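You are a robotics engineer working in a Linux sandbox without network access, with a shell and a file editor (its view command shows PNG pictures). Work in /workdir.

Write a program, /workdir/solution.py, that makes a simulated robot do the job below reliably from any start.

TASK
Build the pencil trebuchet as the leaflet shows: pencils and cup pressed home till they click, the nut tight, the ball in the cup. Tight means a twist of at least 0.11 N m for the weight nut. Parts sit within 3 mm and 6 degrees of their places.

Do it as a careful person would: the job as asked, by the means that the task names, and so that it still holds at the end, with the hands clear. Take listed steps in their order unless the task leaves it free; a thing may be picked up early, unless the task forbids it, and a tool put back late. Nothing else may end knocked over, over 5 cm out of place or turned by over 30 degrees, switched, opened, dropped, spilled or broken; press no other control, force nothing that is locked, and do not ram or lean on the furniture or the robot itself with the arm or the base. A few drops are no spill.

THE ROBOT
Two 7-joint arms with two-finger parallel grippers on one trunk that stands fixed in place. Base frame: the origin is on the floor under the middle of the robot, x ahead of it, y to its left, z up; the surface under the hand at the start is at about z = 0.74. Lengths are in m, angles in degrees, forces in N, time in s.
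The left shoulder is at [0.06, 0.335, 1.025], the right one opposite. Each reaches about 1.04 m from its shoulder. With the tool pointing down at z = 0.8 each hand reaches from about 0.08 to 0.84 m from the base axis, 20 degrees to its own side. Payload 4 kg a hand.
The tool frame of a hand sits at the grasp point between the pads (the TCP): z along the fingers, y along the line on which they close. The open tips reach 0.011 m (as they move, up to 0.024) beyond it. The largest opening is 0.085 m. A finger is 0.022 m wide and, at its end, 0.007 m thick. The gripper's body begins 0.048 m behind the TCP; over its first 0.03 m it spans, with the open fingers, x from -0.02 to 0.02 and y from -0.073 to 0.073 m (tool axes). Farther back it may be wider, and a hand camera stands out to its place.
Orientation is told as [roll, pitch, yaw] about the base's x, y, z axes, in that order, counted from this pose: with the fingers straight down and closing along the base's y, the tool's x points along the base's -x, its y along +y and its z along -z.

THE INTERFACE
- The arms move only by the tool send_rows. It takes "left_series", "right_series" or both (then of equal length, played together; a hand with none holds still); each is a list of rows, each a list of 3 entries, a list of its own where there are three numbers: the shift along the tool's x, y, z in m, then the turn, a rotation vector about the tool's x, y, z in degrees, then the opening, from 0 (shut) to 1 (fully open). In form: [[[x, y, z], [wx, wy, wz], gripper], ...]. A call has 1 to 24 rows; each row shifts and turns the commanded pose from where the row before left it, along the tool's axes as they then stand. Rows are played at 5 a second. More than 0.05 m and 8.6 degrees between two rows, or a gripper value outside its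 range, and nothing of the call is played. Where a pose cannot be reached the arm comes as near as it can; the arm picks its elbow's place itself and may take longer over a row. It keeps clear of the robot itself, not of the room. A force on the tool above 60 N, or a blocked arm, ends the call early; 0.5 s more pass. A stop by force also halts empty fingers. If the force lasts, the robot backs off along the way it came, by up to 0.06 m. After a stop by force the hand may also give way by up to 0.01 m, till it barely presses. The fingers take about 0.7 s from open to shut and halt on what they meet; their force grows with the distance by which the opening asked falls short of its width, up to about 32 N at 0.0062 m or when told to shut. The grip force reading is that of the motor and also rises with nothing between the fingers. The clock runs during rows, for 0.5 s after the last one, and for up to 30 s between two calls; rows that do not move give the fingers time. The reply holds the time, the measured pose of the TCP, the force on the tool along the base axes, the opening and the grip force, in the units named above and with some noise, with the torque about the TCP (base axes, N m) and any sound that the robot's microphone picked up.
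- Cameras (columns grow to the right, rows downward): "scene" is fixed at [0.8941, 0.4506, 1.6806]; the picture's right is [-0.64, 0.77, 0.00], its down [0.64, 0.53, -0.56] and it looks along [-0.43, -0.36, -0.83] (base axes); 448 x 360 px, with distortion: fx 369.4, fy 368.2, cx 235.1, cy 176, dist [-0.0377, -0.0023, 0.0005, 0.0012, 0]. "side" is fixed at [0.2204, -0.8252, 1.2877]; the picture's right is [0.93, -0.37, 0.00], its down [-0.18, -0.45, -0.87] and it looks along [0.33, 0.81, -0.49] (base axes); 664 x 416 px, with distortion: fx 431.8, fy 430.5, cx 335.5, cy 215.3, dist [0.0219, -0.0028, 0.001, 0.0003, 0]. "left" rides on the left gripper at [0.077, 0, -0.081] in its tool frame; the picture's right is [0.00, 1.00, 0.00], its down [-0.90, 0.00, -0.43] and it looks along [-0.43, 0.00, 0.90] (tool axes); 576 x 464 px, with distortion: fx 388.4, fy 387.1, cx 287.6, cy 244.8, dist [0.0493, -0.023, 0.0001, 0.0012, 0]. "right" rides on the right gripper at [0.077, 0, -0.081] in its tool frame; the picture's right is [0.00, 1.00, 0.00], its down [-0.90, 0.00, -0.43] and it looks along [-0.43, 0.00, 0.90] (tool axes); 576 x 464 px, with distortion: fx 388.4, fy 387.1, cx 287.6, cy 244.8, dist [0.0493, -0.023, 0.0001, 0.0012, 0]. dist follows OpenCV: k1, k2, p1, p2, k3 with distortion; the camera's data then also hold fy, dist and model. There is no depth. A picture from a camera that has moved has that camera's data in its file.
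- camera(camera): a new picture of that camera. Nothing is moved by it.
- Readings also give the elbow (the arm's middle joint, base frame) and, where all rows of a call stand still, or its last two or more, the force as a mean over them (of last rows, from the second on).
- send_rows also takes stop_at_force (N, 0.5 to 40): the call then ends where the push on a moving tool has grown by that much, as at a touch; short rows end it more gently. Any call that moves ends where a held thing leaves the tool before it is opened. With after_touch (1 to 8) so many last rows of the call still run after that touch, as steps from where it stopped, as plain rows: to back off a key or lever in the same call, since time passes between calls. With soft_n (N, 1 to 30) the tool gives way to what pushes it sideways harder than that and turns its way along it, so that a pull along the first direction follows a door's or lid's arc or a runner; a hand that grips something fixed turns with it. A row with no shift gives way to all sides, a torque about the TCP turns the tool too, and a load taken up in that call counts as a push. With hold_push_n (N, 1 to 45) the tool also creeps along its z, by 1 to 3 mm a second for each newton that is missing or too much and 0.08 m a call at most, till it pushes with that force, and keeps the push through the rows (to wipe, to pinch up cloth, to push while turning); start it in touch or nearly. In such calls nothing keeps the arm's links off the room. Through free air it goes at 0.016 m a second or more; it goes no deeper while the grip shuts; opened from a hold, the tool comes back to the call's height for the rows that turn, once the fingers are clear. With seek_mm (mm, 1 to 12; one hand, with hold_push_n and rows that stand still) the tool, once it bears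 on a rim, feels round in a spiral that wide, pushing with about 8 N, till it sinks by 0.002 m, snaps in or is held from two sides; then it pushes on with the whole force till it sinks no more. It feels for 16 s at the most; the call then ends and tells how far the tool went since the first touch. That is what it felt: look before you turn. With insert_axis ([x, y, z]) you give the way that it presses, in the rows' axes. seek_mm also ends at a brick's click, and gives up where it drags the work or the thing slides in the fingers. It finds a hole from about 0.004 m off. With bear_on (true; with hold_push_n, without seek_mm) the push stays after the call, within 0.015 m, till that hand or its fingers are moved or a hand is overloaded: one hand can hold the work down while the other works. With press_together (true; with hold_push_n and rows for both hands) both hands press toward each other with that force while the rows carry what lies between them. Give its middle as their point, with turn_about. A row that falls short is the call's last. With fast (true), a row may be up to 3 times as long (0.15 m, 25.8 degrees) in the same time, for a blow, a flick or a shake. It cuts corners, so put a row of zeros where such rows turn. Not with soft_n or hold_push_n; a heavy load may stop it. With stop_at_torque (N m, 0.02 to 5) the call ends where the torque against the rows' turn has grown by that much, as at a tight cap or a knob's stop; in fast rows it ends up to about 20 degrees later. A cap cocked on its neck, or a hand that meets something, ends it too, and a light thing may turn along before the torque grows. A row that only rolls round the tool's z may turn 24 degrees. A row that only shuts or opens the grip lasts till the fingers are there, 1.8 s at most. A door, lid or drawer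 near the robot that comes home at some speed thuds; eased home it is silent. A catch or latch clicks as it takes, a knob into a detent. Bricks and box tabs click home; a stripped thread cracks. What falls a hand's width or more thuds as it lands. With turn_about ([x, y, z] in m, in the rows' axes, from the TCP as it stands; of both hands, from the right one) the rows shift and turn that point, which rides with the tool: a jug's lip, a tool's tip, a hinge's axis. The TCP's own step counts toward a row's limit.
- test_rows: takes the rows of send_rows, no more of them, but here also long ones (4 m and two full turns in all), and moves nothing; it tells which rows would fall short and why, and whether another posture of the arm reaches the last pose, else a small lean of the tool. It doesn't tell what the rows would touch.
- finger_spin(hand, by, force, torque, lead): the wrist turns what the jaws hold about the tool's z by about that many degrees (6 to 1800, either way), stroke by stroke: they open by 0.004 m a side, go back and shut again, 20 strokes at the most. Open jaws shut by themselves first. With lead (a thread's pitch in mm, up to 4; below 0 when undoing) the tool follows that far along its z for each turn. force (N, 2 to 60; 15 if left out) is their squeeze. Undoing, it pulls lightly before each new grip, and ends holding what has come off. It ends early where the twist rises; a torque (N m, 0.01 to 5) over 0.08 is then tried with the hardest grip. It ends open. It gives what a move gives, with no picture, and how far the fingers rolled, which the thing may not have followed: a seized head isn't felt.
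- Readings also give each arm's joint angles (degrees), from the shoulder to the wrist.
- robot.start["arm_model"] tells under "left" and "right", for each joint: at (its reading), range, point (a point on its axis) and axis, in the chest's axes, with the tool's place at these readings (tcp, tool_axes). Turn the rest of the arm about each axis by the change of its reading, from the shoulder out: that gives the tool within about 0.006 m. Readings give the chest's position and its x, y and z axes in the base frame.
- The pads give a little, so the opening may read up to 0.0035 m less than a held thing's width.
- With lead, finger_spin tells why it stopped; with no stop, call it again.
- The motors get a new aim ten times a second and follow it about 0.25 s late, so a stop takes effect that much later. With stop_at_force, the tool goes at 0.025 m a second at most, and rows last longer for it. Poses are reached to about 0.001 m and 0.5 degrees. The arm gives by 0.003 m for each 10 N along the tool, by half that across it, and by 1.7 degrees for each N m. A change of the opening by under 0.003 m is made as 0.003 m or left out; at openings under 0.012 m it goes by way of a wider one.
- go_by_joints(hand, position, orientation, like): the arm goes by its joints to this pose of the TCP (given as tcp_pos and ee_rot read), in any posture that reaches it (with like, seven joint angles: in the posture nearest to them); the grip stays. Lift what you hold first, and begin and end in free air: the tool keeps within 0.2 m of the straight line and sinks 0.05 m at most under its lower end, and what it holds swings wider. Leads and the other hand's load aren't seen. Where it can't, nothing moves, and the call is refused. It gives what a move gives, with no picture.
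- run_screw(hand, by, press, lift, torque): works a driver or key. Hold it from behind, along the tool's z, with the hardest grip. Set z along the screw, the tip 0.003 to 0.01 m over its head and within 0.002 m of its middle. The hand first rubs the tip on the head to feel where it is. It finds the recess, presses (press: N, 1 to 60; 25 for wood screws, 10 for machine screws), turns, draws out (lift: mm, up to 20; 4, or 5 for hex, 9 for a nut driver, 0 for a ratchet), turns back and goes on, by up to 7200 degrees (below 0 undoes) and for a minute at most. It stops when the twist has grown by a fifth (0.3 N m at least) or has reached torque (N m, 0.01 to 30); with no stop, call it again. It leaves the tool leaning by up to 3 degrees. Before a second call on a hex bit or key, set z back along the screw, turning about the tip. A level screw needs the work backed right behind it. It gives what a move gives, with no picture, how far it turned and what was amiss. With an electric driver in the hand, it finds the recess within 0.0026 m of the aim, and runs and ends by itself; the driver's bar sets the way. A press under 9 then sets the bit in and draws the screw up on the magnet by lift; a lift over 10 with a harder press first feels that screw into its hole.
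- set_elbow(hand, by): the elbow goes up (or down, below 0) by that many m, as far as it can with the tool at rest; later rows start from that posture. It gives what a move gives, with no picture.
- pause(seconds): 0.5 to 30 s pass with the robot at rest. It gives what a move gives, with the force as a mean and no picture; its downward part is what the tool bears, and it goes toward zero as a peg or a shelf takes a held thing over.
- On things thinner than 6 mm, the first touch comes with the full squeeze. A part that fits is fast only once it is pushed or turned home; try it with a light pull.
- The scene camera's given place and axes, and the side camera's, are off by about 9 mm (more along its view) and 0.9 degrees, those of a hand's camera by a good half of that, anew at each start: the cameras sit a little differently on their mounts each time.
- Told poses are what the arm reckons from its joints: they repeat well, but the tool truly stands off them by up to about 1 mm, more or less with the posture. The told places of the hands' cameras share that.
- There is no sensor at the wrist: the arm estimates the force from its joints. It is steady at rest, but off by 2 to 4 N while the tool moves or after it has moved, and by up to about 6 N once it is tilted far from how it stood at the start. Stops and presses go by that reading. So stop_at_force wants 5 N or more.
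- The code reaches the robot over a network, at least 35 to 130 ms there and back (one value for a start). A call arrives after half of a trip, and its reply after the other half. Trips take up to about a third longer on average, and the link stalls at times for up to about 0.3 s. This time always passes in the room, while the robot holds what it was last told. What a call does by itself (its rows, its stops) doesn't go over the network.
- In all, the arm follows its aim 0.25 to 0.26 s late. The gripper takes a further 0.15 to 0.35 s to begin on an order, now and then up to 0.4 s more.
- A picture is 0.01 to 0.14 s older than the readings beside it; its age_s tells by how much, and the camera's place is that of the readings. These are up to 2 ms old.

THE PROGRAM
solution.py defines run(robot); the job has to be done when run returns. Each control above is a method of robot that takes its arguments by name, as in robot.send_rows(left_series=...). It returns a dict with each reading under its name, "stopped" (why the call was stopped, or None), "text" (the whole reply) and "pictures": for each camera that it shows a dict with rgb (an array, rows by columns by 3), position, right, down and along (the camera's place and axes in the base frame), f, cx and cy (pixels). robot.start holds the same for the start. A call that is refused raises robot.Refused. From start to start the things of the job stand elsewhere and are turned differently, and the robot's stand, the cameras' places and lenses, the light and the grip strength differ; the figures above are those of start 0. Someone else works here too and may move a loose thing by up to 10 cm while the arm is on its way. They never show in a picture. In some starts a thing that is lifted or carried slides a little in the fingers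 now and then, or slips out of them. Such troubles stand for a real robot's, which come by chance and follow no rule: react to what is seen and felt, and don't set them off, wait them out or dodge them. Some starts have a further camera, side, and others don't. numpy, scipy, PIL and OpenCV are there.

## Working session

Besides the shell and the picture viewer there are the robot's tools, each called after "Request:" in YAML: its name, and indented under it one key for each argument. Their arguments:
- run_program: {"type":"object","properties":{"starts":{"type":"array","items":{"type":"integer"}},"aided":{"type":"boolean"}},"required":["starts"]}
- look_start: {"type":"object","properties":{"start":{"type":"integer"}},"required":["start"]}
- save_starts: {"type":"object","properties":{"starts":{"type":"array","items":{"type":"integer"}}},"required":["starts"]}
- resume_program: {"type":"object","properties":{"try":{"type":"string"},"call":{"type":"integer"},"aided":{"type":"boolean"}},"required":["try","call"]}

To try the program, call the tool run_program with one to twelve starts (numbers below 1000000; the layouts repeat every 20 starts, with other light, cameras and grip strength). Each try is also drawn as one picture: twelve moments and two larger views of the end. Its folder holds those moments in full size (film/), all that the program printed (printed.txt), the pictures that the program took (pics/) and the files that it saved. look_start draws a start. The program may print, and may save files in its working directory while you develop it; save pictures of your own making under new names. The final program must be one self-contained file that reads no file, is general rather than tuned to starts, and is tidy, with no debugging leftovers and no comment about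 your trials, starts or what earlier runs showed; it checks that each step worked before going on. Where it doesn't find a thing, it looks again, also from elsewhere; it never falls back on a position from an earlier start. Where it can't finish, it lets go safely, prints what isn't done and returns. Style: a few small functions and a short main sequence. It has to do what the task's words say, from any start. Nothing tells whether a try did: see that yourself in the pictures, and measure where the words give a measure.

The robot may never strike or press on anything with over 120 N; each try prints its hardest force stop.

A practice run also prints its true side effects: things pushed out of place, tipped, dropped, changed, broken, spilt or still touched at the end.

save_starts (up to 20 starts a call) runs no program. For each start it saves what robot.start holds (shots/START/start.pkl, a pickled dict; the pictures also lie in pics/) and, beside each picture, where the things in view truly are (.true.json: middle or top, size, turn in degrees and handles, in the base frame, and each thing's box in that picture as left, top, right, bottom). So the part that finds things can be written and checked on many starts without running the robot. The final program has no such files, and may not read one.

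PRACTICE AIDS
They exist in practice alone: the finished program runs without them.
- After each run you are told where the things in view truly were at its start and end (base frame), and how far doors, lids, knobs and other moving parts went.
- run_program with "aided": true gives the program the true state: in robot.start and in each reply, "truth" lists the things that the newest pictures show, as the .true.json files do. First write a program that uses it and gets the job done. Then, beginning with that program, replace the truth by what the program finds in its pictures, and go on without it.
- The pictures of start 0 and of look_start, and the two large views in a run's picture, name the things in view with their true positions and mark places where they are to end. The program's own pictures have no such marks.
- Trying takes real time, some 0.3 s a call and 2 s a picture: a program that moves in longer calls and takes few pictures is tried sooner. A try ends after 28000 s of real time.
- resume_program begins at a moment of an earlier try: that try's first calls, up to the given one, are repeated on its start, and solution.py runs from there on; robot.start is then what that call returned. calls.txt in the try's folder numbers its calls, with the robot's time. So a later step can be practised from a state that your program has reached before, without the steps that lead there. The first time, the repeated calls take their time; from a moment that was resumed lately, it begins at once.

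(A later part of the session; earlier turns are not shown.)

```bash
cd /workdir/dev; python3 mk.py final; cat /workdir/src/a_geom.py /workdir/src/b_parts.py
```

```text
1586 lines
"""Builds the pencil trebuchet with two arms and their hand cameras.

Every part is a small solid model. Its pose comes from fitting the model's edges to pictures, and the
same models make the height map on which grasps and paths are planned. Lengths are in mm, angles in degrees.
"""
from collections import namedtuple
from contextlib import suppress
from functools import lru_cache, partial
from itertools import product

import cv2
import numpy as np
from scipy.optimize import least_squares
from scipy.spatial.transform import Rotation

X, Y, Z = np.eye(3)
SAME = np.eye(4)
TABLE = 740.0


class Trouble(Exception):
    """A step did not go as planned."""
    tries = 1


class Bump(Trouble):
    """An arm ran into something, which may have moved the work."""
    tries = 3


class InVain(Trouble):
    """A long effort, such as a search of the whole table, has failed."""
    tries = 4


# ---------------------------------------------------------------- poses

def unit(v):
    return v / (np.linalg.norm(v, axis=-1, keepdims=True) + 1e-12)


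def shift(p):
    T = np.tile(SAME, np.shape(p)[:-1] + (1, 1))
    T[..., :3, 3] = p
    return T


def at(x=0.0, y=0.0, z=0.0):
    return shift([x, y, z])


def turn(axis, angle=1.0):
    v = np.multiply.outer(np.asarray(angle, float), axis)
    T = shift(0 * v)
    T[..., :3, :3] = Rotation.from_rotvec(v.reshape(-1, 3), degrees=True).as_matrix().reshape(v.shape + (3,))
    return T


def nudge(v):
    T = shift(v[:3])
    T[:3, :3] = cv2.Rodrigues(np.radians(v[3:6]))[0]
    return T


def inv(T):
    return np.linalg.inv(T)


def apply(T, points):
    return points @ np.swapaxes(T[..., :3, :3], -1, -2) + (T[..., None, :3, 3] if T.ndim > 2 else T[:3, 3])


def rotvec(T):
    return Rotation.from_matrix(T[..., :3, :3]).as_rotvec(degrees=True)


def angle(a, b):
    return np.degrees(np.arccos(np.clip(np.sum(a * b, -1), -1, 1)))


def apart(A, B):
    return np.linalg.norm(A[..., :3, 3] - B[..., :3, 3], axis=-1)


def combine(*families):
    """Every product of one pose from each family."""
    poses = SAME[None]
    for family in families:
        poses = (poses[:, None] @ np.reshape(family, (-1, 4, 4))).reshape(-1, 4, 4)
    return poses


# ---------------------------------------------------------------- solid models

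class Solid:
    """A convex body: an anticlockwise outline, scaled at a row of heights."""

    def __init__(self, outline, profile, T=SAME):
        outline = np.array(outline, float)
        V = np.array([apply(T, np.c_[outline * k, np.full(len(outline), z)]) for k, z in profile])
        W = np.roll(V, -1, 1)
        side = unit(np.cross(W[:-1] - V[:-1], V[1:] - V[:-1]))
        cap = np.broadcast_to(T[:3, 2], side[:1].shape)
        N = np.concatenate([-cap, side, cap])
        planes = np.dstack([N, -np.sum(N * np.concatenate([V[:1], V]), 2)])
        self.planes = np.vstack([planes[0, :1], *planes[1:-1], planes[-1, :1]])
        self.corners = V.reshape(-1, 3)
        a, b = np.vstack([*V, *V[:-1]]), np.vstack([*W, *V[1:]])
        n1, n2 = np.vstack([*N[:-1], *np.roll(side, 1, 1)]), np.vstack([*N[1:], *side])
        count = np.ceil(np.linalg.norm(b - a, axis=1) ** 0.75 / 1.6).astype(int)
        i = np.repeat(np.arange(len(a)), count)
        t = np.concatenate([(np.arange(c) + 0.5) / c for c in count])[:, None]
        self.edges = np.stack([a[i] + t * (b - a)[i], unit(b - a)[i], n1[i], n2[i]], 1)

    def depth(self, points):
        return points @ self.planes[:, :3].T + self.planes[:, 3]


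def circle(n=24):
    a = np.arange(n) * 2 * np.pi / n
    return np.c_[np.cos(a), np.sin(a)]


def lathe(*profile, T=SAME):
    return Solid(circle() * 1.006, profile, T)


def rod(r, z0, z1, T=SAME):
    return lathe((r, z0), (r, z1), T=T)


def prism(outline, z0, z1, T=SAME):
    return Solid(outline, [(1, z0), (1, z1)], T)


def box(x0, x1, y0, y1, z0, z1, T=SAME):
    return prism([(x0, y0), (x1, y0), (x1, y1), (x0, y1)], z0, z1, T)


def rim(r, T):
    """The edge of a hole in a face that looks along z."""
    c = np.c_[circle(), np.zeros(24)]
    up = np.tile(T[:3, 2], (24, 1))
    return np.stack([apply(T, c * r), np.cross(up, c @ T[:3, :3].T), up, 0 * up], 1)


class Shape:
    """Solids and hole rims. Each edge sample holds its place, its direction and the normals of its two faces."""

    def __init__(self, solids, rims=()):
        self.solids = solids
        bare = []
        for solid in solids:
            edges = solid.edges
            for other in solids:
                if other is not solid:
                    edges = edges[other.depth(edges[:, 0]).max(1) > 0.01]
            bare.append(edges)
        self.edges = np.concatenate(bare + list(rims))
        self.points = self.edges[:, 0]
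        self.middle = (self.points.min(0) + self.points.max(0)) / 2
        self.radius = np.linalg.norm(self.points - self.middle, axis=1).max()

    def sample(self, count):
        return self.points[::len(self.points) // count + 1]

    def hides(self, points, eye, grow=-0.15):
        hidden = np.zeros(len(points), bool)
        for solid in self.solids:
            a, b = solid.depth(points) - grow, solid.depth(eye) - grow
            t = a / (a - b + 1e-12)
            hidden |= ~((a > 0) & (b > 0)).any(1) & (np.where(a > 0, t, 0).max(1) < np.where(b > 0, t, 1).min(1))
        return hidden

    def contour(self, eye):
        """The edge samples that show from the eye."""
        P, _, n1, n2 = self.edges.transpose(1, 0, 2)
        f1, f2 = np.sum(n1 * (eye - P), 1) > 0, np.sum(n2 * (eye - P), 1) > 0
        edges = self.edges[(f1 != f2) | (f1 & (np.sum(n1 * n2, 1) < 0.88))]
        sunk = ~edges[:, 3].any(1)
        return edges[~self.hides(edges[:, 0] + 3 * unit(eye - edges[:, 0]) * sunk[:, None], eye)]


# ---------------------------------------------------------------- the things of the job

HOLES = np.array([[24.0 * i, 42 * j, 0] for i in (-1, 1) for j in (-1, 1)])
SOCKET, STUD, PEG = at(70), at(70), at(-149)
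ACROSS = turn(X, 90)
RACK = [at(115, y) for y in (-78, -26, 26, 78)]
PEAK = [(4, 25.4), (19.6, 25.4), (11, 38.5), (7.5, 38.5), (4, 31.6)]

FLIP, HALF, SIDES, ROUND = turn(X, [0, 180]), turn(Z, [0, 180]), turn(Y, [90, -90]), turn(Z, np.arange(0, 360, 15))

SHAPES = {
    'base': Shape([box(-125, 125, -70, 70, -20.3, 0)], [rim(4.2, shift(h - Z)) for h in HOLES] + [rim(14.6, SOCKET)]),
    'left tray': Shape([box(-150, 150, -110, 110, -9, 0), box(100, 130, -100, 100, 0, 26)]
                       + [rod(3.4, 0, 11.4, at(-65) @ slot) for slot in RACK]
                       + [box(-84.5, 6, y - 4, y + 4, 0, 8.4) for y in (5, 55)]),
    'right tray': Shape([box(-150, 150, -110, 110, -9, 0), box(55, 65, 43, 75, 0, 11), box(-65, -55, 43, 75, 0, 15),
                         rod(10.5, 0, 4, at(-95, -5)), rod(17.3, 0, 4.3, at(110, -70))]),
    'leaflet': Shape([box(0, 297, -210, 210, -2, 0, at(z=5) @ turn(Y, -60))]),
    'pencil': Shape([rod(3.55, 0, 156.3), rod(3.7, 156.3, 167.2), rod(3.3, 167.2, 174.2)]),
    'eraser': Shape([rod(3.3, 167.2, 174.2)]),
    'grip': Shape([rod(7.9, -17, 17)], [rim(4.5, side @ at(z=17)) for side in FLIP]),
    'brace': Shape([box(-55, 55, -10, 10, -5.5, 5.5)], [rim(4.4, side @ at(x, 0, 4.4)) for side in FLIP for x in (-42, 42)]),
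    'block': Shape([box(-35, 35, -9, 9, 0, 25.4)] + [prism(PEAK, -9, 9, side @ ACROSS) for side in HALF],
                   [rim(5.7, at(x) @ FLIP[1]) for x in (-24, 24)]),
    'prop': Shape([lathe((13.8, 0), (13.8, 10), (7.6, 14.2)), rod(5.6, 14.2, 157), lathe((6.1, 157), (8.8, 163), (8.8, 171))]),
    'arm': Shape([box(-20, 89.8, -8.8, 8.8, -5.8, 5.8), box(-157.4, -20, -5.8, 5.8, -2.6, 2.6), rod(3.3, -55, 55, ACROSS),
                  rod(6.9, 26.9, 31.1, ACROSS), rod(6.9, -31.1, -26.9, ACROSS),
                  rod(17, 5.8, 9.3, STUD), lathe((3, 9.3), (3, 52.7), (2, 53.9), T=STUD), rod(2.8, 2.6, 7.7, PEG)]),
    'weight': Shape([rod(16.7, -4.5, 4.5)], [rim(3.6, side @ at(z=3.4)) for side in FLIP]),
    'nut': Shape([rod(6.8, 0, 5), rod(12.9, 5, 13.7)], [rim(3.4, at(z=13.2)), rim(3.4, FLIP[1])]),
    'cup': Shape([rod(7, 0, 6.8), rod(14.9, 6.8, 20.1)], [rim(13.4, at(z=20.1))]),
    'ball': Shape([lathe(*[(11 * np.cos(a), 11 * np.sin(a)) for a in np.radians(np.arange(-80, 81, 20))])]),
}

# Ranges of hue and of saturation (%), once the picture is balanced on the base's wood.
COLOURS = {'pencil': (70, 165, 25, 100), 'grip': (18, 35, 58, 100), 'brace': (38, 56, 14, 36), 'block': (200, 235, 35, 100),
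           'prop': (-10, 20, 35, 100), 'arm': (33, 43, 26, 45), 'weight': (-60, 300, 0, 18), 'nut': (43, 64, 32, 100),
           'cup': (43, 62, 40, 100), 'ball': (34, 45, 39, 60), 'eraser': (-30, 15, 25, 100)}


def lying(axis, tilts, step, span=360, pitch=0):
    return combine(turn(Z, np.arange(0, span, step)), turn(Y, pitch), turn(axis, tilts))


# The ways in which a loose part may rest.
LEANING = lying(X, [25, 48, 64, 78, 102, 116, 132, 155], 8)
RESTS = {'pencil': np.r_[lying(X, [90], 4), LEANING], 'prop': np.r_[FLIP, lying(X, [88], 4), LEANING],
         'arm': np.r_[lying(X, [0, -20, 20], 4), lying(X, [-150, 150], 4, pitch=-8)],
         'brace': lying(X, [0, -30, 30, 90], 6, 180), 'ball': SAME[None],
         'block': np.r_[lying(X, range(-180, 180, 30), 10, 180), lying(Y, [90], 15)],
         **dict.fromkeys(['grip', 'weight'], np.r_[[SAME], lying(X, range(18, 91, 18), 20)]),
         **dict.fromkeys(['nut', 'cup'], np.r_[FLIP, lying(X, [25, 50, 70, 90, 110, 130, 155], 20)])}

COUNTS = {'pencil': 4, 'prop': 1, 'arm': 1, 'brace': 2, 'grip': 4, 'block': 2, 'nut': 1, 'cup': 1, 'weight': 3, 'ball': 1}

# The turns that leave a part the same.
SYMMETRY = {'pencil': ROUND, 'grip': combine(ROUND, FLIP), 'brace': combine(HALF, FLIP), 'block': HALF, 'prop': ROUND,
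            'arm': SAME[None], 'weight': combine(ROUND, FLIP), 'nut': ROUND, 'cup': ROUND, 'ball': ROUND}

# Where the pads may meet a part (they close along y), its width there, and how far the tips may reach past that point.
HOLDS = {'pencil': [(at(z=155), 7.2, [13, 5, 2.5, 0.5])],
         'grip': [(at(z=8), 15.8, [5, 1.5]), (SAME, 15.8, [10, 6])], 'brace': [(SAME, 20, [6, 3])],
         'block': [(at(z=14), 18, [9, 4, 0]), (at(z=13) @ turn(Z, 90), 70, [9, 5, 2])], 'prop': [(at(z=167), 17.6, [16, 7, 4])],
         'arm': [(at(x) @ side, 17.6, [6, 3]) for x in (22, 36) for side in HALF], 'weight': [(SAME, 33.4, [3.3, 1.5, 0, -1.5])],
         'nut': [(at(z=9.5), 26, [5, 2.5, 0.5])], 'cup': [(at(z=13.5), 29.8, [6, 2])], 'ball': [(SAME, 22, [8, 4])]}

# Holds that only serve to move a part that has fallen over.
BY_AXLE = [(side @ ACROSS @ at(z=46) @ turn(Z, by), 6.6, [10, 5]) for side in FLIP for by in (90, -90)]
SIDE_HOLDS = {'pencil': [(at(0, y, z) @ side, 7.2, [2.5, 0.5]) for y in (0, -3.5, 3.5) for z in (87, 50, 125, 10) for side in SIDES],
              'prop': [(at(z=z) @ side, 11.2, [6, 3]) for z in (70, 35, 110) for side in SIDES],
              'arm': BY_AXLE + [(point @ FLIP[1], *rest) for point, *rest in HOLDS['arm']],
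              'block': [(at(z=19.2) @ ACROSS @ side, 38.5, [7, 3, -1]) for side in HALF],
              'brace': [(at(x), 20, [4.5, 2]) for x in (-28, 44)], 'grip': [(ACROSS, 34, [5, 1, -2.5])]}


class Thing:
    def __init__(self, kind, pose, shape=None, sure=True):
        self.kind, self.pose, self.origin, self.shape, self.sure = kind, pose, pose, shape or SHAPES[kind], sure

    @property
    def middle(self):
        return apply(self.pose, self.shape.middle)
```

```bash
cat /workdir/src/c_vision.py /workdir/src/d_find.py
```

```text
# ---------------------------------------------------------------- seeing

LENS = turn(Y, -25.4) @ turn(Z, 90)
MOUNT = at(77, 0, -81) @ LENS


def unseen(covers, points, eye):
    """Which of the points are hidden from the eye by these things."""
    return np.any([thing.shape.hides(apply(inv(thing.pose), points), apply(inv(thing.pose), eye), 0.6) for thing in covers], 0)


class View:
    """One picture of a hand camera, with its lens distortion taken out."""

    def __init__(self, picture, hand):
        self.f, self.centre = np.array([picture['f'], picture['fy']]), np.array([picture['cx'], picture['cy']])
        K = np.array([[self.f[0], 0, self.centre[0]], [0, self.f[1], self.centre[1]], [0, 0, 1]])
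        self.size = np.array(picture['rgb'].shape[1::-1])
        maps = cv2.initUndistortRectifyMap(K, np.array(picture['dist'], float), None, K, tuple(self.size), cv2.CV_32F)
        self.rgb = cv2.remap(np.array(picture['rgb'], np.uint8), *maps, cv2.INTER_CUBIC, borderMode=cv2.BORDER_REPLICATE)
        self.hand, self.tool = hand, hand.pose
        self.fingers, self.covers = Thing('hand', hand.pose, fingers(hand.width)), []

    @property
    def pose(self):
        return self.tool @ self.hand.mount

    def pixels(self, seen):
        return seen[..., :2] / np.maximum(seen[..., 2:], 1.0) * self.f + self.centre

    def project(self, points):
        return self.pixels(apply(inv(self.pose), points))

    def on_level(self, uv, z):
        T = self.pose
        rays = np.c_[(uv - self.centre) / self.f, np.ones(len(uv))] @ T[:3, :3].T
        return T[:3, 3] + rays * ((z - T[2, 3]) / rays[:, 2])[:, None]

    def shows(self, points):
        """Which of these points lie in the picture, with no finger or other cover before them."""
        uv = self.project(points)
        shown = ((uv > 9) & (uv < self.size - 10)).all(1)
        shown[shown] = ~unseen([self.fingers] + self.covers, points[shown], self.pose[:3, 3])
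        return shown

    def outline(self, shape, T):
        """The edge points that a shape would show, their pixels and their normals in the picture."""
        edges = shape.contour((inv(T) @ self.pose)[:3, 3])
        edges = edges[self.shows(apply(T, edges[:, 0]))]
        uv = self.project(apply(T, edges[:, 0]))
        along = unit(self.project(apply(T, edges[:, 0] + 0.1 * edges[:, 1])) - uv)
        return edges[:, 0], uv, along[:, ::-1] * [1, -1]

    def match(self, shape, T, reach):
        """Looks across the outline for the picture's edges: points, found pixels, normals and weights."""
        points, uv, normals = self.outline(shape, T)
        if not len(points):
            return points, uv, normals, np.zeros(0)
        steps = np.arange(-reach - 2, reach + 2.1, 0.5)
        along = normals[:, None, ::-1] * [1, -1]
        line, image = uv[:, None] + steps[:, None] * normals[:, None], self.rgb.astype(np.float32)
        colour = sum(cv2.remap(image, (line + k * along).astype(np.float32), None, cv2.INTER_CUBIC) for k in (-1, 0, 1))
        colour = cv2.GaussianBlur(colour / 3, (7, 1), 1.3)
        slope = np.linalg.norm(colour[:, 2:] - colour[:, :-2], axis=2)
        before, here, after, steps = slope[:, :-2], slope[:, 1:-1], slope[:, 2:], steps[2:-2]
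        peak = (here >= before) & (here > after)
        best = np.arange(len(uv)), np.argmax(peak * np.sqrt(here) * np.exp(-0.5 * (steps / reach) ** 2), 1)
        a, b, c = before[best], here[best], after[best]
        offset = steps[best[1]] + 0.25 * np.clip((a - c) / (a - 2 * b + c - 1e-6), -1, 1)
        return points, uv + offset[:, None] * normals, normals, np.clip((b - 2) / 8, 0, 1) * peak[best]

    def coloured(self, kind):
        hue, saturation, value = cv2.split(cv2.cvtColor((self.rgb * self.hand.balance).astype(np.float32), cv2.COLOR_RGB2HSV))
        h0, h1, s0, s1 = COLOURS[kind]
        return ((hue - h0) % 360 <= h1 - h0) & (saturation >= s0 / 100) & (saturation <= s1 / 100) & (value > 30)

    def colour_share(self, kind, T, which=slice(2)):
        """Which share of the inside of some of a part's solids has its colour in the picture."""
        points = apply(T, np.vstack([s.corners * k + s.corners.mean(0) * (1 - k) for s in SHAPES[kind].solids[which] for k in (0.4, 0.75)]))
        u, v = self.project(points[self.shows(points)]).round().astype(int).T
        return self.coloured(kind)[v, u].sum() / (len(u) + 1)

    @lru_cache(6)
    def grain(self, blur):
        """The picture's edges as complex numbers of twice their direction, so that their sign drops out."""
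        image = cv2.GaussianBlur(self.rgb.astype(np.float32), (0, 0), 0.6 + 0.3 * blur)
        g = cv2.Sobel(image, -1, 1, 0, scale=1 / 8) + 1j * cv2.Sobel(image, -1, 0, 1, scale=1 / 8)
        g = (g * g).sum(2)
        g = np.pad(g / (np.abs(g) + 25), 1)
        return cv2.GaussianBlur(g.real, (0, 0), 0.7 * blur) + 1j * cv2.GaussianBlur(g.imag, (0, 0), 0.7 * blur)

    def scan(self, blur, shape, T, offsets, count=60):
        """How well the outline meets the picture's edges when the shape is shifted by each offset."""
        edges = shape.contour((inv(T) @ self.pose)[:3, 3])
        edges = edges[np.linspace(0, len(edges) - 1, count).astype(int)]
        M = inv(self.pose)
        seen = apply(M @ T, edges[:, 0])
        along = unit(self.pixels(apply(M @ T, edges[:, 0] + edges[:, 1])) - self.pixels(seen)) @ [1, -1j]
        uv = self.pixels(seen.astype(np.float32) + (offsets @ M[:3, :3].T).astype(np.float32)[:, None])
        u, v = np.clip(uv + 1.5, 0, self.size + 1).astype(int).transpose(2, 0, 1)
        return -(self.grain(blur)[v, u] @ along ** 2).real / count


def grid(half_x, half_y, step):
    x, y = np.meshgrid(np.arange(-half_x, half_x + 0.1, step), np.arange(-half_y, half_y + 0.1, step))
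    return np.c_[x.ravel(), y.ravel(), np.zeros(x.size)]


def fit(model, spread, reaches=(6, 4, 3, 2, 2)):
    """Finds the values x, within about their spread, for which model(x), a list of (view, shape, pose),
    lies on the pictures' edges. Also tells which share of the outlines then meets an edge."""
    spread = np.array(spread, float)
    x, eye = np.zeros(len(spread)), np.eye(len(spread))
    for reach in reaches:
        matches = [view.match(shape, T, reach) for view, shape, T in model(x * spread)]
        weights = np.concatenate([m[3] for m in matches])

        def misfit(values):
            return np.concatenate([np.sum((view.project(apply(T, points)) - uv) * normals, 1)
                                   for (view, _, T), (points, uv, normals, _) in zip(model(values * spread), matches)])

        r = misfit(x)
        J = np.stack([(misfit(x + 1e-4 * e) - r) / 1e-4 for e in eye], 1)
        step = 0 * x
        for _ in range(6):
            w = 0.25 * weights / (1 + ((r + J @ step) / (0.3 * reach)) ** 2)
            step = -np.linalg.solve(J.T * w @ J + eye, J.T * w @ r + x)
        x += step
    return x * spread, np.sum(weights * np.exp(-(r + J @ step) ** 2)) / (len(r) + 5)


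def refine(views, shape, T, spread, reaches=(6, 4, 3, 2, 2)):
    """A better pose for a shape, with its spread given along and about the base axes, and the fit's merit."""
    def moved(x):
        return shift(T[:3, 3]) @ nudge(x) @ shift(-T[:3, 3]) @ T

    x, merit = fit(lambda x: [(view, shape, moved(x)) for view in views], spread, reaches)
    return moved(x), merit


def locate(view, things, spread, search=6, axes=SAME):
    """The small move that puts these things onto the picture, and its merit. The spread holds along the given axes."""
    pivot = shift(np.mean([thing.middle for thing in things], 0) - axes[:3, 3]) @ axes
    offsets = grid(search, search, max(0.5, search / 16)) @ axes[:3, :3].T
    scores = sum(view.scan(1, thing.shape, thing.pose, offsets) for thing in things) / len(things)
    start = shift(offsets[np.argmax(scores - 0.05 * (np.linalg.norm(offsets, axis=1) / search) ** 2)]) @ pivot

    def move(x):
        return start @ nudge(x) @ inv(pivot)

    x, merit = fit(lambda x: [(view, thing.shape, move(x) @ thing.pose) for thing in things], spread, (4, 3, 2, 2))
    return move(x), merit


def follow(view, part, tool):
    """Like locate, for a part that may have slid down between the fingers and swung about their pads.
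    A pencil's outline hardly tells how far it has slid, but its eraser's colour does."""
    pads, found = tool @ at(z=tip(view.hand.width) - 12), []
    for drop, swing in product(range(0, 13, 2), range(-14, 15, 2)):
        start = at(z=-drop) @ pads @ turn(Y, swing) @ inv(pads)
        move, merit = locate(view, [Thing(part.kind, start @ part.pose)], [0.3, 0.4, 1.5, 0.7, 3, 0.7], 1, tool)
        off = apply(move @ start, part.middle) - apply(at(z=drop) @ start, part.middle)
        doubt = 0.06 * np.linalg.norm(off[:2]) + 0.04 * (abs(off[2]) > 1.5) + 0.1 * bool(swing) + drop / 250
        bonus = 0.2 * view.colour_share('eraser', move @ start @ part.pose) if part.kind == 'pencil' else 0
        found.append((merit + bonus - doubt, move @ start, merit))
    return max(found, key=lambda f: f[0])[1:]


def dark_spots(view):
    grey = cv2.GaussianBlur(view.rgb.astype(np.float32).sum(2), (0, 0), 0.8)
    around = cv2.morphologyEx(grey, cv2.MORPH_CLOSE, np.ones((31, 31), np.uint8))
    _, _, stats, centres = cv2.connectedComponentsWithStats((grey < 0.6 * around).astype(np.uint8))
    w, h, area = stats[:, 2:].T
    return centres[(area > 12) & (area < 700) & (area > 0.55 * w * h) & (w < 2 * h) & (h < 2 * w)]


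def tip(width):
    """How far the finger tips reach beyond the TCP."""
    return np.sqrt(57.15 ** 2 - (width / 2 - 5.5) ** 2) - 32.55


def fingers(width):
    w, t = width / 2, tip(width)
    parts = [(-11, 11, w, w + 7.5, t - 38, t), (-11, 11, w + 7, w + 14, t - 60, t - 5), (-17, 17, w + 2, 75, -70, t - 38)]
    return Shape([box(*part, side) for part in parts for side in turn(Z, [0, 180])])


def find_base(view):
    """The base's pose from its four dark holes, or None."""
    spots = view.on_level(dark_spots(view), TABLE + 22)
    gaps = np.linalg.norm(spots[:, None] - spots, axis=2)
    best = (0.3, None)
    for a, b in zip(*np.nonzero(abs(gaps - 48) < 4)):
        T = shift(spots[a]) @ turn(Z, np.degrees(np.arctan2(*(spots[b] - spots[a])[1::-1]))) @ shift(-HOLES[0])
        if np.linalg.norm(apply(T, HOLES)[:, None] - spots, axis=2).min(1).max() < 7:
            T, merit = refine([view], SHAPES['base'], T, [4, 4, 8, 0.7, 0.7, 3], (4, 3, 2))
            socket = refine([view], Shape([], [rim(14.6, SOCKET)]), T, [1, 1, 1, 0.1, 0.1, 0.1], (3, 2))[1]
            best = max(best, (min(merit, socket), T), key=lambda found: found[0])
    return best[1]


def calibrate(hand, views, base):
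    """Sets the hand's camera mount from views of the base's holes, and returns the base's pose."""
    sightings, expected = [], sum(view.shows(apply(base, HOLES)).sum() for view in views)
    for view in views:
        spots = dark_spots(view)
        gaps = np.linalg.norm(apply(base, HOLES)[:, None] - view.on_level(spots, base[2, 3]), axis=2)
        if len(spots):
            sightings += [(view, HOLES[i] - Z, spots[gap.argmin()]) for i, gap in enumerate(gaps) if gap.min() < 22]

    def level(x):
        return flat(base) @ nudge(np.r_[x[6:9], 0, 0, x[9]])

    def misfit(x):
        hand.mount = MOUNT @ nudge(x[:6])
        return np.concatenate([x[:6] / [20, 20, 20, 1.5, 1.5, 1.5]] + [view.project(apply(level(x), hole)) - uv for view, hole, uv in sightings])

    x = least_squares(misfit, np.zeros(10), loss='soft_l1', f_scale=0.5).x
    met = np.linalg.norm(misfit(x)[6:].reshape(-1, 2), axis=1) < 2
    if met.sum() < max(18, 0.8 * expected, len(met) - 3):
        hand.mount = MOUNT
        raise Trouble("the views of the base's holes do not agree")
    wood = apply(base, grid(100, 60, 10))
    pixels = [view.rgb[v, u] for view in views for u, v in view.project(wood[view.shows(wood)]).astype(int)]
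    hand.balance = np.array([210, 200, 165]) / np.median(pixels, 0)
    return level(x)


def flat(T):
    """The pose, set level."""
    return shift(T[:3, 3]) @ turn(Z, np.degrees(np.arctan2(T[1, 0], T[0, 0])))


def find_fixture(views, shape, guess, reach):
    """Searches round a guess for a large thing that stands level."""
    middle = apply(guess, shape.middle * [1, 1, 0])
    views = sorted(views, key=lambda view: np.linalg.norm(view.project(middle) - view.centre))[:4]
    offsets, poses = grid(reach, reach, 5), guess @ turn(Z, np.arange(-30, 31, 2))
    scores = sum(np.array([view.scan(3, shape, T, offsets) for T in poses]) for view in views)
    i, j = np.unravel_index(scores.argmax(), scores.shape)
    return refine(views, shape, shift(offsets[j]) @ poses[i], [4, 4, 0.1, 0.1, 0.1, 2], (8, 5, 3, 2))


class Heights:
    """The top of whatever stands on the table, on a 1 mm grid, widened by several margins."""
    CORNER, SIZE = np.array([100, -720]), (900, 1500)

    def __init__(self, things, wall):
        top = np.full(self.SIZE, TABLE, np.float32)
        top[:, int(wall - self.CORNER[1]):] = 2000
        for thing in things:
            for solid in thing.shape.solids:
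                corners = apply(thing.pose, solid.corners)[:, :2] - self.CORNER
                (i0, j0), (i1, j1) = np.clip([corners.min(0), corners.max(0) + 2], 0, self.SIZE).astype(int)
                x, y = np.ogrid[i0:i1, j0:j1]
                a, b, c, d = (solid.planes @ inv(thing.pose)).T[:, :, None, None]
                z = -(a * (x + self.CORNER[0]) + b * (y + self.CORNER[1]) + d - 0.4) / np.where(abs(c) < 1e-6, 1e-6, c)
                high, low = np.where(c > -1e-6, z, 9e3).min(0), np.where(c > -1e-6, 0, z).max(0)
                top[i0:i1, j0:j1] = np.maximum(top[i0:i1, j0:j1], np.where(low <= high, high - 0.4, 0))
        self.maps = {0: top}

    def under(self, points, margin=0):
        if margin not in self.maps:
            diamond = cv2.dilate(self.maps[0], cv2.getStructuringElement(cv2.MORPH_CROSS, (3, 3)), iterations=margin // 2)
            self.maps[margin] = cv2.dilate(diamond, None, iterations=margin - margin // 2)
        i, j = (np.clip(points[..., k] - self.CORNER[k] + 0.5, 0, self.SIZE[k] - 1).astype(int) for k in (0, 1))
        return self.maps[margin][i, j]

    def gap(self, points, margin):
        """The least height of the points over the map."""
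        return (points[..., 2] - self.under(points, margin)).min(-1)


def clues(view, kind):
    """Pixels at which a part of this kind may be."""
    mask = view.coloured(kind).astype(np.uint8)
    if kind in ('weight', 'brace'):
        spots = dark_spots(view)
        u, v = spots.astype(int).T
        return spots[cv2.blur(255 * mask, (21, 21))[v, u] > 110]
    mask = cv2.morphologyEx(mask, cv2.MORPH_OPEN, np.ones((3, 3), np.uint8))
    _, _, stats, centres = cv2.connectedComponentsWithStats(mask)
    area = stats[1:, 4] * ((view.pose[2, 3] - TABLE) / view.f[0]) ** 2
    return centres[1:][(area > 100) & (area < 5000)]


def resting_poses(views, kind, spot, ground, count):
    """The few poses in which a part that rests near the spot would best explain the pictures."""
    shape, found = SHAPES[kind], []
    offsets = grid(6 + shape.radius / 2.5, 6 + shape.radius / 2.5, 1.5 + shape.radius / 80)
    blurs = [1.5 if np.linalg.norm(view.pose[:3, 3] - spot) > 300 else 3 for view in views]
    for rest in RESTS[kind]:
        T = shift(spot) @ rest @ shift(-shape.middle)
        offsets[:, 2] -= ground.gap(apply(T, shape.sample(200)) + offsets[:, None], 0)
        scores = sum(view.scan(blur, shape, T, offsets) for view, blur in zip(views, blurs))
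        found.append((scores.max() + 0.04 * len(views) * (rest[2, 2] > 0.99), shift(offsets[scores.argmax()]) @ T))
    return [T for _, T in sorted(found, key=lambda f: -f[0])[:count]]


def recognise(views, kind, poses):
    """The best fit that comes of these poses, and its merit. Colour counts too: it tells a pencil's ends apart,
    and a dark hole tells the nut from the cup."""
    shape = SHAPES[kind]
    T, merit = max((refine(views, shape, T, [3, 3, 4, 9, 9, 6], (6, 4, 3, 2, 2)) for T in poses), key=lambda f: f[1])
    if kind == 'pencil':
        T = min(T, T @ at(z=174.2) @ FLIP[1], key=lambda T: sum(view.colour_share(kind, T, slice(1, 3)) for view in views))
    T, merit = max((refine(views, shape, T @ side, [3, 3, 4, 9, 9, 6], (3, 2, 2)) for side in FLIP[:1 + (kind == 'arm')]), key=lambda f: f[1])
    if kind in ('nut', 'cup'):
        middle = apply(T, shape.middle)
        pierced = any((np.linalg.norm(view.on_level(dark_spots(view), middle[2] + 6) - middle, axis=1) < 9).any() for view in views)
        merit *= 1.15 if pierced == (kind == 'nut') else 0.7 if abs(T[2, 2]) > 0.5 else 1
    return T, merit * min(1, 1.8 * max(view.colour_share(kind, T) for view in views))


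def settled(views, shape, T, ground):
    """Pictures tell height and slope poorly, so a part that nearly rests on the ground is taken to do so."""
    middle, points, rest = shift(apply(T, shape.middle)), shape.sample(300), T
    for tilts in (grid(8, 8, 1), grid(1, 1, 0.2)):
        poses = middle @ turn(tilts) @ inv(middle) @ rest
        gaps = ground.gap(apply(poses, points), 0)
        best = np.argmax(gaps - 0.01 * np.linalg.norm(tilts, axis=1))
        rest = poses[best]
    rest = at(z=-gaps[best]) @ rest
    if abs(apply(rest, points) - apply(T, points)).max() > 1.5 + shape.radius / 18:
        return T
    return refine(views, shape, rest, [2, 2, 0.1, 0.1, 0.1, 3], (6, 4, 3, 2))[0]
```

```bash
cat /workdir/src/e_hand.py /workdir/src/f_cell.py
```

```text
# ---------------------------------------------------------------- moving

DOWN = np.diag([-1.0, 1.0, -1.0, 1.0])
ROOM = 4.0
GIRTH = np.array([0, 0, 60, 85, 60, 60, 60])
BULK = Shape([box(-55, 105, -75, 75, -330, -48)])


def fill(x, y0, y1, z0, z1, step):
    """Points through a box and through its mirror image in y."""
    axes = [np.linspace(a, b, int(np.ceil((b - a) / step)) + 1) for a, b in (x, (y0, y1), (z0, z1))]
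    points = np.stack(np.meshgrid(*axes), -1).reshape(-1, 3)
    return np.vstack([points, points * [1, -1, 1]])


@lru_cache(None)
def envelope(width, room):
    """Points of the fingers, as they close on a width from some room on each side, and points of the hand behind them."""
    w, t = width / 2, tip(width)
    tips = [fill((-11, 11), w, w + room + 7.5, t, t, 3), fill((-11, 11), w, w + room + 13, t - 36, t - 6, 6)]
    body = [fill((-15, 15), w + 10, w + room + 26, t - 40, t - 40, 10), fill((-20, 20), 5, 62 + w / 4, -72, -48, 12),
            fill((-52, 38), 6, 18, -122, -82, 14), fill((-28, 28), 30, 30, -150, -98, 14), fill((68, 103), 5, 15, -118, -84, 12),
            fill((46, 60), 5, 15, -120, -104, 16), fill((38, 80), 7, 48, -175, -140, 15), fill((-45, 45), 15, 45, -350, -170, 30)]
    return np.vstack(tips), np.vstack(body)


def between(A, B, step, other_way=False):
    """Poses from A to B in steps that a row allows; the tool swings the short way and rolls either way."""
    swing = A[:3, :3].T @ unit(np.cross(A[:3, 2], B[:3, 2])) * angle(A[:3, 2], B[:3, 2])
    roll = rotvec(inv(A @ turn(swing)) @ B)[2]
    roll -= np.copysign(360, roll) * other_way
    count = int(max(apart(A, B) / step, np.hypot(np.linalg.norm(swing), roll) / 8) + 0.999) or 1
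    k = np.arange(1, count + 1) / count
    return shift(np.outer(k, B[:3, 3] - A[:3, 3])) @ A @ turn(swing, k) @ turn(Z, roll * k)


class Hand:
    def __init__(self, robot, name):
        self.robot, self.name, self.side = robot, name, 1 if name == 'left' else -1
        self.model = {key: np.array(value) for key, value in robot.start['arm_model'][name].items()}
        self.model['point'] = 1000 * (self.model['point'] + robot.start['chest position'])
        self.mount, self.balance, self.wall = MOUNT, np.ones(3), 550.0
        self.opening, self.part, self.held, self.shunned = 85.0, None, None, []
        self.ready = self.busy = self.clicked = False
        self.read(robot.start)
        self.first = self.aim = self.pose

    def read(self, reply):
        roll, pitch, yaw = reply[self.name + '_ee_rot']
        self.pose = shift(np.multiply(reply[self.name + '_tcp_pos'], 1000)) @ turn(Z, yaw) @ turn(Y, pitch) @ turn(X, roll) @ DOWN
        self.width, self.force = 1000 * reply[self.name + '_grip_width'], np.array(reply[self.name + '_ft_force'])
        self.joints = np.array(reply[self.name + '_joint angles'])
        self.grip = reply[self.name + '_grasp_force'] * (self.width > 3)
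        self.clicked |= 'snap' in reply['text'] or 'click' in reply['text']
        if self.part:
            self.part.pose = self.pose @ self.held
        return reply

    def posture(self, T):
        """With the elbow at its top: the wrist's distance from the shoulder, its bend, its roll and the forearm's twist."""
        z = T[..., :3, 2]
        span = T[..., :3, 3] - 310 * z - self.model['point'][1]
        length, u = np.linalg.norm(span, axis=-1, keepdims=True), unit(span)
        a = np.minimum((421 ** 2 - 314 ** 2 + length ** 2) / (2 * length), 421)
        forearm = unit(span - a * u - np.sqrt(421 ** 2 - a * a) * unit(Z - u[..., 2:] * u))
        roll = np.arctan2(np.sum(forearm * T[..., :3, 1], -1), np.sum(forearm * T[..., :3, 0], -1))
        across = unit(np.cross(Z, u))
        twist = np.arctan2(np.sum(z * across, -1), np.sum(z * np.cross(across, forearm), -1))
        return length[..., 0], angle(forearm, z), np.degrees(roll), np.degrees(twist)

    def strain(self, T):
        """0 for a pose that is easy to hold, 1 at the edge of what the arm may do."""
        length, bend, roll, twist = self.posture(T)
        wrist = T[..., :3, 3] - 310 * T[..., :3, 2]
        shunned = sum((apart(T, pose) < 90) & (np.sum(T[..., :3, :3] * pose[:3, :3], (-1, -2)) > 2.85) for pose in self.shunned)
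        return np.max([(length - 660) / 60, (350 - length) / 80, (bend - 90) / 20, (28 - bend) / 20, (abs(roll) - 120) / 30,
                       (abs(twist) - 95) / 35, (wrist[..., 1] - self.wall + 130) / 50, (T[..., 1, 3] - self.wall + 150) / 45,
                       (-self.side * T[..., 1, 3] - 100) / 130, (240 - wrist[..., 0]) / 110, 0 * length], 0) + 0.9 * shunned

    def linkage(self, joints):
        M, points, axes = SAME, [], []
        for point, axis, by in zip(self.model['point'], self.model['axis'], joints - self.model['at']):
            points.append(apply(M, point))
            axes.append(M[:3, :3] @ axis)
            step = nudge(np.r_[0, 0, 0, axis * by])
            step[:3, 3] = point - step[:3, :3] @ point
            M = M @ step
        return M @ self.first, np.array(points), np.array(axes)

    def can_follow(self, poses):
        """Plays the poses on the arm's model, with the least joint motion, and watches the joints' ends and the wall."""
        joints, (low, high) = self.joints, self.model['range'].T
        spare = np.minimum(np.minimum(joints - low, high - joints) - 1, 3)
        wall = np.maximum(self.wall - GIRTH, self.linkage(joints)[1][:, 1] + 2)
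        for goal in poses:
            for _ in range(2):
                T, points, axes = self.linkage(joints)
                J = np.vstack([np.cross(axes, T[:3, 3] - points).T / 1000, axes.T])
                error = np.r_[(goal[:3, 3] - T[:3, 3]) / 1000, cv2.Rodrigues(goal[:3, :3] @ T[:3, :3].T)[0].ravel()]
                joints = joints + np.degrees(J.T @ np.linalg.solve(J @ J.T + 1e-5 * np.eye(6), error))
            if (np.minimum(joints - low, high - joints) < spare).any() or apart(T, goal) > 8 or (points[:, 1] > wall).any():
                return False
        return True

    def rows(self, poses):
        steps = inv(np.array([self.aim, *poses[:-1]])) @ np.array(poses)
        return {self.name + '_series': [[(T[:3, 3] / 1000).tolist(), rotvec(T).tolist(), min(self.opening / 85, 1.0)] for T in steps]}

    def in_reach(self, path):
        with suppress(self.robot.Refused):
            return 'short' not in self.robot.test_rows(**self.rows(path[::-(len(path) // 24 + 1)][::-1]))['text']

    def send(self, poses, **how):
        """Plays poses as rows. Returns whether a touch that was asked for ended them."""
        way, trail = unit((poses[-1] - self.aim)[:3, 3]), np.array([self.aim, *poses])
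        for batch in (poses[first:first + 24] for first in range(0, len(poses), 24)):
            reply = self.read(self.robot.send_rows(**self.rows(batch), **how))
            self.aim, stopped = batch[-1], reply['stopped'] or ''
            if 'as was asked' in stopped:
                self.aim = shift(way * ((self.pose - self.aim)[:3, 3] @ way)) @ self.aim
                return True
            self.aim = self.pose if stopped else self.aim
            if 'left the tool' in stopped or self.part and self.grip < 0.5:
                raise Trouble('a part slipped in the fingers')
            if stopped or 'leant' in reply['text']:
                self.retreat(trail)
                raise Bump(f'the {self.name} arm was held up')
            if 'out of reach' in reply['text']:
                raise Trouble(f'the {self.name} arm fell short')
        return False

    def retreat(self, trail):
        """Goes back a few steps along the poses on which the hand came, and keeps away from where they led."""
        self.shunned, self.ready = self.shunned + [trail[-1]], False
        back = trail[:max(np.argmin(apart(trail, self.pose) + angle(trail[:, :3, 2], self.pose[:3, 2])), 1)][::-1][:4]
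        self.read(self.robot.send_rows(**self.rows([*between(self.aim, back[0], 20), *back[1:]])))
        self.aim = self.pose

    def move(self, T, step=30, **how):
        return self.send(between(self.aim, T, step), **how)

    def settle(self, T, point=0 * Z, way=Z):
        """Brings a point of the tool frame to where it is at pose T. The arm ignores small corrections and its joints
        stick, so each try backs off a little and comes in the same way again."""
        aim, aside = T, 2.6 * unit(np.cross(way, [1, 0.4 * self.side, 0]))
        aside = aside + np.cross(way, aside)
        for _ in range(4):
            self.send([*between(self.aim, shift(6 * way + aside) @ aim, 10), *shift(np.outer([6, 3, 0], way)) @ aim])
            off = apply(T, point) - apply(self.pose, point)
            if np.linalg.norm(np.cross(off, way)) < 0.25:
                break
            aim = shift(off) @ aim

    def set_opening(self, opening):
        self.opening = opening
        self.send([self.aim])

    def squeeze(self, opening):
        """Closes the fingers till they are at rest. On a soft part they may lose their touch and find it again."""
        for _ in range(5):
            before = self.width
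            with suppress(Trouble):
                self.set_opening(opening)
                if abs(self.width - before) < 0.4:
                    return

    def look(self):
        self.read(self.robot.pause(seconds=0.5))
        return View(self.robot.camera(camera=self.name)['pictures'][self.name], self)

    def gap(self, poses, heights):
        """How far the hand and its load stay over everything, with a wide berth. Empty fingers may be at any opening."""
        if self.part:
            points = [*envelope(round(self.width), 0), apply(self.held, self.part.shape.points[::3])]
        else:
            points = [*envelope(85, 0), envelope(42, 0)[0], envelope(0, 0)[0]]
        return heights.gap(apply(poses, np.vstack(points)), 12)

    def route(self, T, bend, other_way, heights):
        """A path to a pose, bent aside, that rises once, as far as needed, and comes down once."""
        level = np.r_[[self.aim], between(self.aim, T, 12, other_way)]
        level = shift(np.outer(np.sin(np.linspace(0, np.pi, len(level))), bend)) @ level
        need = np.maximum(0, 12 - self.gap(level, heights))
        need = np.maximum(need, np.maximum(np.r_[need[1:], 0], np.r_[0, need[:-1]]))
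        lift = np.minimum(np.maximum.accumulate(need), np.maximum.accumulate(need[::-1])[::-1])
        lifted = shift(np.outer(lift, Z)) @ level
        path = [self.aim]
        for i, pose in enumerate(lifted):
            ends = i in (0, len(lifted) - 1)
            if ends or len(between(path[-1], lifted[i + 1], 35)) > 1 or abs(lift[i + 1] + lift[i - 1] - 2 * lift[i]) > 8:
                path += list(between(path[-1], pose, 20 if i == 0 else 35)) + [pose] * int(ends and lift[i] > 0)
        return np.array(path[1:] + list(between(path[-1], T, 15)))

    def way(self, T, heights):
        """A path that the arm can follow over and round whatever is in the way, or None."""
        short = abs(self.posture(T)[2] - self.posture(self.aim)[2]) < 180
        for other_way in (not short, short):
            for sizes in ([0], [70, 160]):
                paths = [self.route(T, size * side, other_way, heights) for size in sizes for side in (-X, Y, -Y, X)[:1 + size]]
                for path in sorted(paths, key=lambda p: apart(p[1:], p[:-1]).sum()):
                    if path[:, 2, 3].max() < 1250 and path[:, 0, 3].min() > 150 and self.can_follow(path) and self.in_reach(path):
                        return path

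    def travel(self, goals, heights):
        """Goes to the first of the goals to which there is a way, from a fresh posture if need be."""
        goals = np.reshape(goals, (-1, 4, 4))
        path = self.first_way(goals[:10], heights)
        if path is None:
            self.unwind()
            path = self.first_way(goals[:60], heights)
        if path is None:
            self.shunned += [goals[0]] * 2
            raise Trouble(f'the {self.name} arm has no way to where it should go')
        self.send(path)
        if abs(np.prod(np.sin(np.radians(self.joints[1:3])))) > 0.25:
            self.read(self.robot.set_elbow(hand=self.name, by=0.1))

    def first_way(self, goals, heights):
        return next((path for path in (self.way(T, heights) for T in goals) if path is not None), None)

    def unwind(self):
        """Rises over everything and goes to the resting place, with the elbow on top and the joints far from their ends."""
        height = 1070 + (min(self.pose[2, 3] - apply(self.part.pose, self.part.shape.points)[:, 2].min(), 110) if self.part else 0)
        if self.aim[2, 3] < height:
            self.move(at(z=height - self.aim[2, 3]) @ self.aim)
        with suppress(self.robot.Refused):
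            self.read(self.robot.go_by_joints(hand=self.name, position=[0.47, 0.4 * self.side, height / 1000], orientation=[0, 0, 180],
                                              like=[25 * self.side, 17, 25 * self.side, 85, -8 * self.side, 80, 0]))
            self.aim = self.pose

    def viewpoints(self, target, distance):
        """Tool poses from which the camera faces the target, from that distance or farther, and what each costs."""
        poses = combine(shift(target), ROUND, turn(Y, np.arange(-20, 31, 10)), turn(X, [-15, 0, 15]), DOWN @ LENS,
                        shift(-np.outer(distance + np.array([0, 70, 160]), Z)), inv(self.mount))
        strain = self.strain(poses)
        return poses, 3 * strain + 20 * (strain > 1) + 3 * (np.arange(len(poses)) % 3)


# ---------------------------------------------------------------- the table

UNKNOWN = [Thing('unknown', SAME, Shape([box(250, 990, -700, 770, TABLE, 1003)]))]
FIXTURES = {'left tray': (at(-25, 275, -13), 90), 'right tray': (at(-25, -280, -13), 90), 'leaflet': (at(215, -15, -22), 100)}

# Where the trays have seats for the long parts.
SEATS = {'left tray': [('pencil', slot @ at(z=1.5)) for slot in RACK]
         + [('brace', at(x, 30, 13.7) @ turn(Z, 90)) for x in (-67, -12)],
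         'right tray': [('prop', at(110, -70)), ('arm', at(30, 60, 17.7))]}


class Cell:
    """Both hands and what is known of the table: the fixtures, the loose parts and the parts that are built in."""

    def __init__(self, robot):
        self.hands = self.left, self.right = Hand(robot, 'left'), Hand(robot, 'right')
        self.fixtures, self.loose, self.built, self.lost, self.bumped = {}, [], [], None, False

    @property
    def middle(self):
        return np.mean([tray.middle for tray in self.things('left tray', 'right tray')], 0)

    def things(self, *kinds):
        return [thing for thing in [*self.fixtures.values(), *self.built, *self.loose] if not kinds or thing.kind in kinds]

    def work(self, *kinds):
        return [thing for thing in [self.fixtures['base'], *self.built] if not kinds or thing.kind in kinds]

    def neighbours(self, part):
        return [thing for thing in self.things()
                if thing is not part and np.linalg.norm(thing.middle - part.middle) < thing.shape.radius + part.shape.radius + 80]

    def on_base(self, part):
        return (abs(apply(inv(self.fixtures['base'].pose) @ part.pose, part.shape.points)[:, :2]) < [125, 70]).all(1).any()

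    def lose(self, part):
        self.loose, self.lost = [other for other in self.loose if other is not part], part

    def heights(self, without=None, besides=()):
        return Heights([thing for thing in self.things() or UNKNOWN if thing is not without] + list(besides), self.left.wall)

    def ground(self):
        return Heights(self.fixtures.values(), 9999)

    def other(self, hand):
        return self.right if hand is self.left else self.left

    def nearest(self, point):
        return self.left if point[1] > self.fixtures['base'].middle[1] else self.right

    def park(self, hand):
        rest = at(470, 400 * hand.side, 1040) @ turn(Z, 180) @ DOWN
        if apart(hand.aim, rest) > 40:
            hand.travel(rest, self.heights(besides=[Thing('hand', self.other(hand).pose, BULK)]))

    def room_for(self, hand):
        """Parks the other hand unless it is at work, and returns the heights that this one has to keep over."""
        other = self.other(hand)
        if not (other.part or other.busy):
            self.park(other)
        return self.heights(besides=[Thing('hand', other.pose, BULK)] + [self.lost] * bool(self.lost))

    def look_at(self, hand, target, distance, bias=None):
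        """A view of the target, from above unless a bias prefers other poses."""
        heights, (poses, cost) = self.room_for(hand), hand.viewpoints(target, distance)
        slant, roll = angle((poses @ hand.mount)[:, :3, 2], -Z), hand.posture(poses)[2]
        cost += bias(poses, slant, roll) if bias else slant / 15 + abs(roll - hand.posture(hand.aim)[2]) / 200
        hand.travel(poses[np.argsort(cost + 100 * (hand.gap(poses, heights) <= 12))], heights)
        if not hand.part and hand.opening < 85:
            hand.set_opening(85.0)
        return hand.look()


def sweep(cell, hand, middle, distance=430):
    """Views of the hand's side of the table."""
    for x, y in [(-110, 20), (-110, 230), (-60, 400), (160, 400), (160, 230), (160, 20)]:
        yield cell.look_at(hand, np.array([middle[0] + x, middle[1] + y * hand.side, TABLE]), distance)


def views_round(cell, hand, target):
    """Views of one point that differ as much as they can."""
    views = []
    for wanted, distance in [(0, 250), (80, 170), (150, 240), (0, 170), (-80, 240), (-150, 170)]:
        def bias(poses, slant, roll):
            novelty = np.min([angle(poses[:, :3, 2], T[:3, 2]) + angle((poses @ LENS)[:, :3, 2], (T @ LENS)[:3, 2]) / 2
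                              for T in [DOWN] + [view.tool for view in views]], 0)
            return (abs(roll + wanted * hand.side) - novelty) / 30 + np.maximum(slant - 35, 0) / 5

        views.append(cell.look_at(hand, target, distance, bias))
    return views


def spot_base(cell):
    for x, y in [(490, 30), (420, 100), (560, 100), (560, -60), (420, -60), (490, 220), (490, -180)]:
        base = find_base(cell.look_at(cell.left if y > 0 else cell.right, np.array([x, y, TABLE]), 430))
        if base is not None:
            return flat(base)
    raise Trouble('the base is not to be seen')


def place_fixtures(cell, views, base):
    """Finds the trays and the leaflet round the base, and takes the trays' seats as filled. Tells whether all fit well."""
    cell.fixtures, cell.loose, good = {'base': Thing('base', base)}, [], True
    for kind, (guess, reach) in FIXTURES.items():
        pose, merit = find_fixture(views, SHAPES[kind], shift(base[:3, 3]) @ guess, reach)
        cell.fixtures[kind], good = Thing(kind, pose), good and merit > 0.4
        cell.loose += [Thing(part, pose @ seat) for part, seat in SEATS.get(kind, [])]
    return good


def views_of(cell, part):
    """Close views of a part from three sides."""
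    hand, covers, views = cell.nearest(part.middle), cell.neighbours(part), []

    def bias(poses, slant, roll):
        eyes = (poses @ hand.mount)[:, :3, 3]
        novelty = np.min([50 + 0 * slant] + [angle(unit(eyes - part.middle), unit(view.pose[:3, 3] - part.middle)) for view in views], 0)
        return (abs(slant - 30) - novelty) / 10 + 8 * unseen(covers, eyes, part.middle) + abs(roll - hand.posture(hand.aim)[2]) / 300

    for _ in range(3):
        views.append(cell.look_at(hand, part.middle, 160 + part.shape.radius, bias))
        views[-1].covers = covers
    return views


def is_new(cell, part):
    return all(np.linalg.norm(part.middle - other.middle) > 7 for other in cell.loose + cell.built)


def examine(cell, part):
    """Finds from close by how a part rests that should be about here, and lists it. Tells whether it was there."""
    views, ground = views_of(cell, part), cell.ground()
    count = len(RESTS['nut']) if part.kind == 'nut' else 8  # its knurling misleads the ranking
    pose, merit = recognise(views, part.kind, [part.pose, *resting_poses(views, part.kind, part.middle, ground, count)])
    part = Thing(part.kind, settled(views, part.shape, pose, ground))
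    if merit > 0.45 and is_new(cell, part):
        cell.loose.append(part)
    return part in cell.loose


def discover(cell, views, kind, fresh):
    """What may be parts of a kind that are not listed yet, in the fresh ones among these views. The likeliest comes first."""
    ground, tried, found = cell.ground(), [(thing.middle, 12) for thing in cell.loose + cell.built], []
    for view in views:
        view.covers = cell.things('leaflet')
    for view in fresh:
        for uv in clues(view, kind):
            spot = view.on_level(uv[None], TABLE + 12)[0]
            if not (-205 < spot[0] - cell.middle[0] < 360 and -560 < spot[1] - cell.middle[1] < 620) or ground.under(spot) > TABLE + 40:
                continue
            if unseen(cell.things(kind), spot[None], view.pose[:3, 3]).any():
                continue
            spot = view.on_level(uv[None], ground.under(spot) + 10)[0]
            near = sorted((v for v in views if v.shows(spot[None])[0]), key=lambda v: np.linalg.norm(v.pose[:3, 3] - spot))[:3]
            if near and all(np.linalg.norm(spot - point) > radius for point, radius in tried):
                pose, merit = recognise(near, kind, resting_poses(near, kind, spot, ground, 3))
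                found.append((merit, Thing(kind, pose, sure=False)))
                tried.append((found[-1][1].middle, SHAPES[kind].radius + 3) if merit > 0.48 else (spot, 8))
    return sorted(found, key=lambda f: -f[0])


def search(cell, kind, near):
    """Looks for a missing part round a point, then all over the table, and last at whatever was in doubt."""
    def looks():
        for offset, distance in [(0 * X, 330), (-90 * X, 300), (90 * X, 300), (110 * Y, 300), (-110 * Y, 300)]:
            target = np.r_[(near + offset)[:2], TABLE]
            yield cell.look_at(cell.nearest(target), target, distance)
        for offset, distance in [(0 * X, 430), (40 * X, 330)]:
            for hand in cell.hands:
                yield from sweep(cell, hand, base + offset, distance)

    def sightings():
        views, doubtful = [], []
        for view in looks():
            views.append(view)
            found = discover(cell, views[-4:], kind, [view])
            yield from (part for merit, part in found if merit > 0.38)
            doubtful += [(merit, part) for merit, part in found if 0.2 < merit <= 0.38]
        yield from (part for _, part in sorted(doubtful, key=lambda f: -f[0])[:5])

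    base, vain = cell.fixtures['base'].middle, []
    for part in sightings():
        if is_new(cell, part) and all(np.linalg.norm(part.middle - spot) > 10 for spot in vain):
            if examine(cell, part):
                return
            vain.append(part.middle)
    raise InVain(f'a {kind} is not to be found')


def survey(cell):
    """Finds everything on the table and calibrates both hand cameras on the base."""
    cell.fixtures, cell.loose = {}, []
    for hand in cell.hands:
        hand.unwind()
    base = spot_base(cell)
    views = [view for hand in cell.hands for view in sweep(cell, hand, base[:3, 3])]
    place_fixtures(cell, views, base)
    for hand in cell.hands[::-1]:
        close = views_round(cell, hand, base[:3, 3])
        base = calibrate(hand, close + [view for view in views if view.hand is hand], base)
    if not place_fixtures(cell, views, base):
        raise Trouble('a tray or the leaflet is not to be seen')
    cell.left.wall = cell.fixtures['left tray'].middle[1] + 355
    for kind in ('grip', 'block', 'nut', 'cup', 'ball', 'weight'):
        for merit, part in discover(cell, views, kind, views):
            if merit > 0.48 and len(cell.things(kind)) < COUNTS[kind] and is_new(cell, part):
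                cell.loose.append(part)
```

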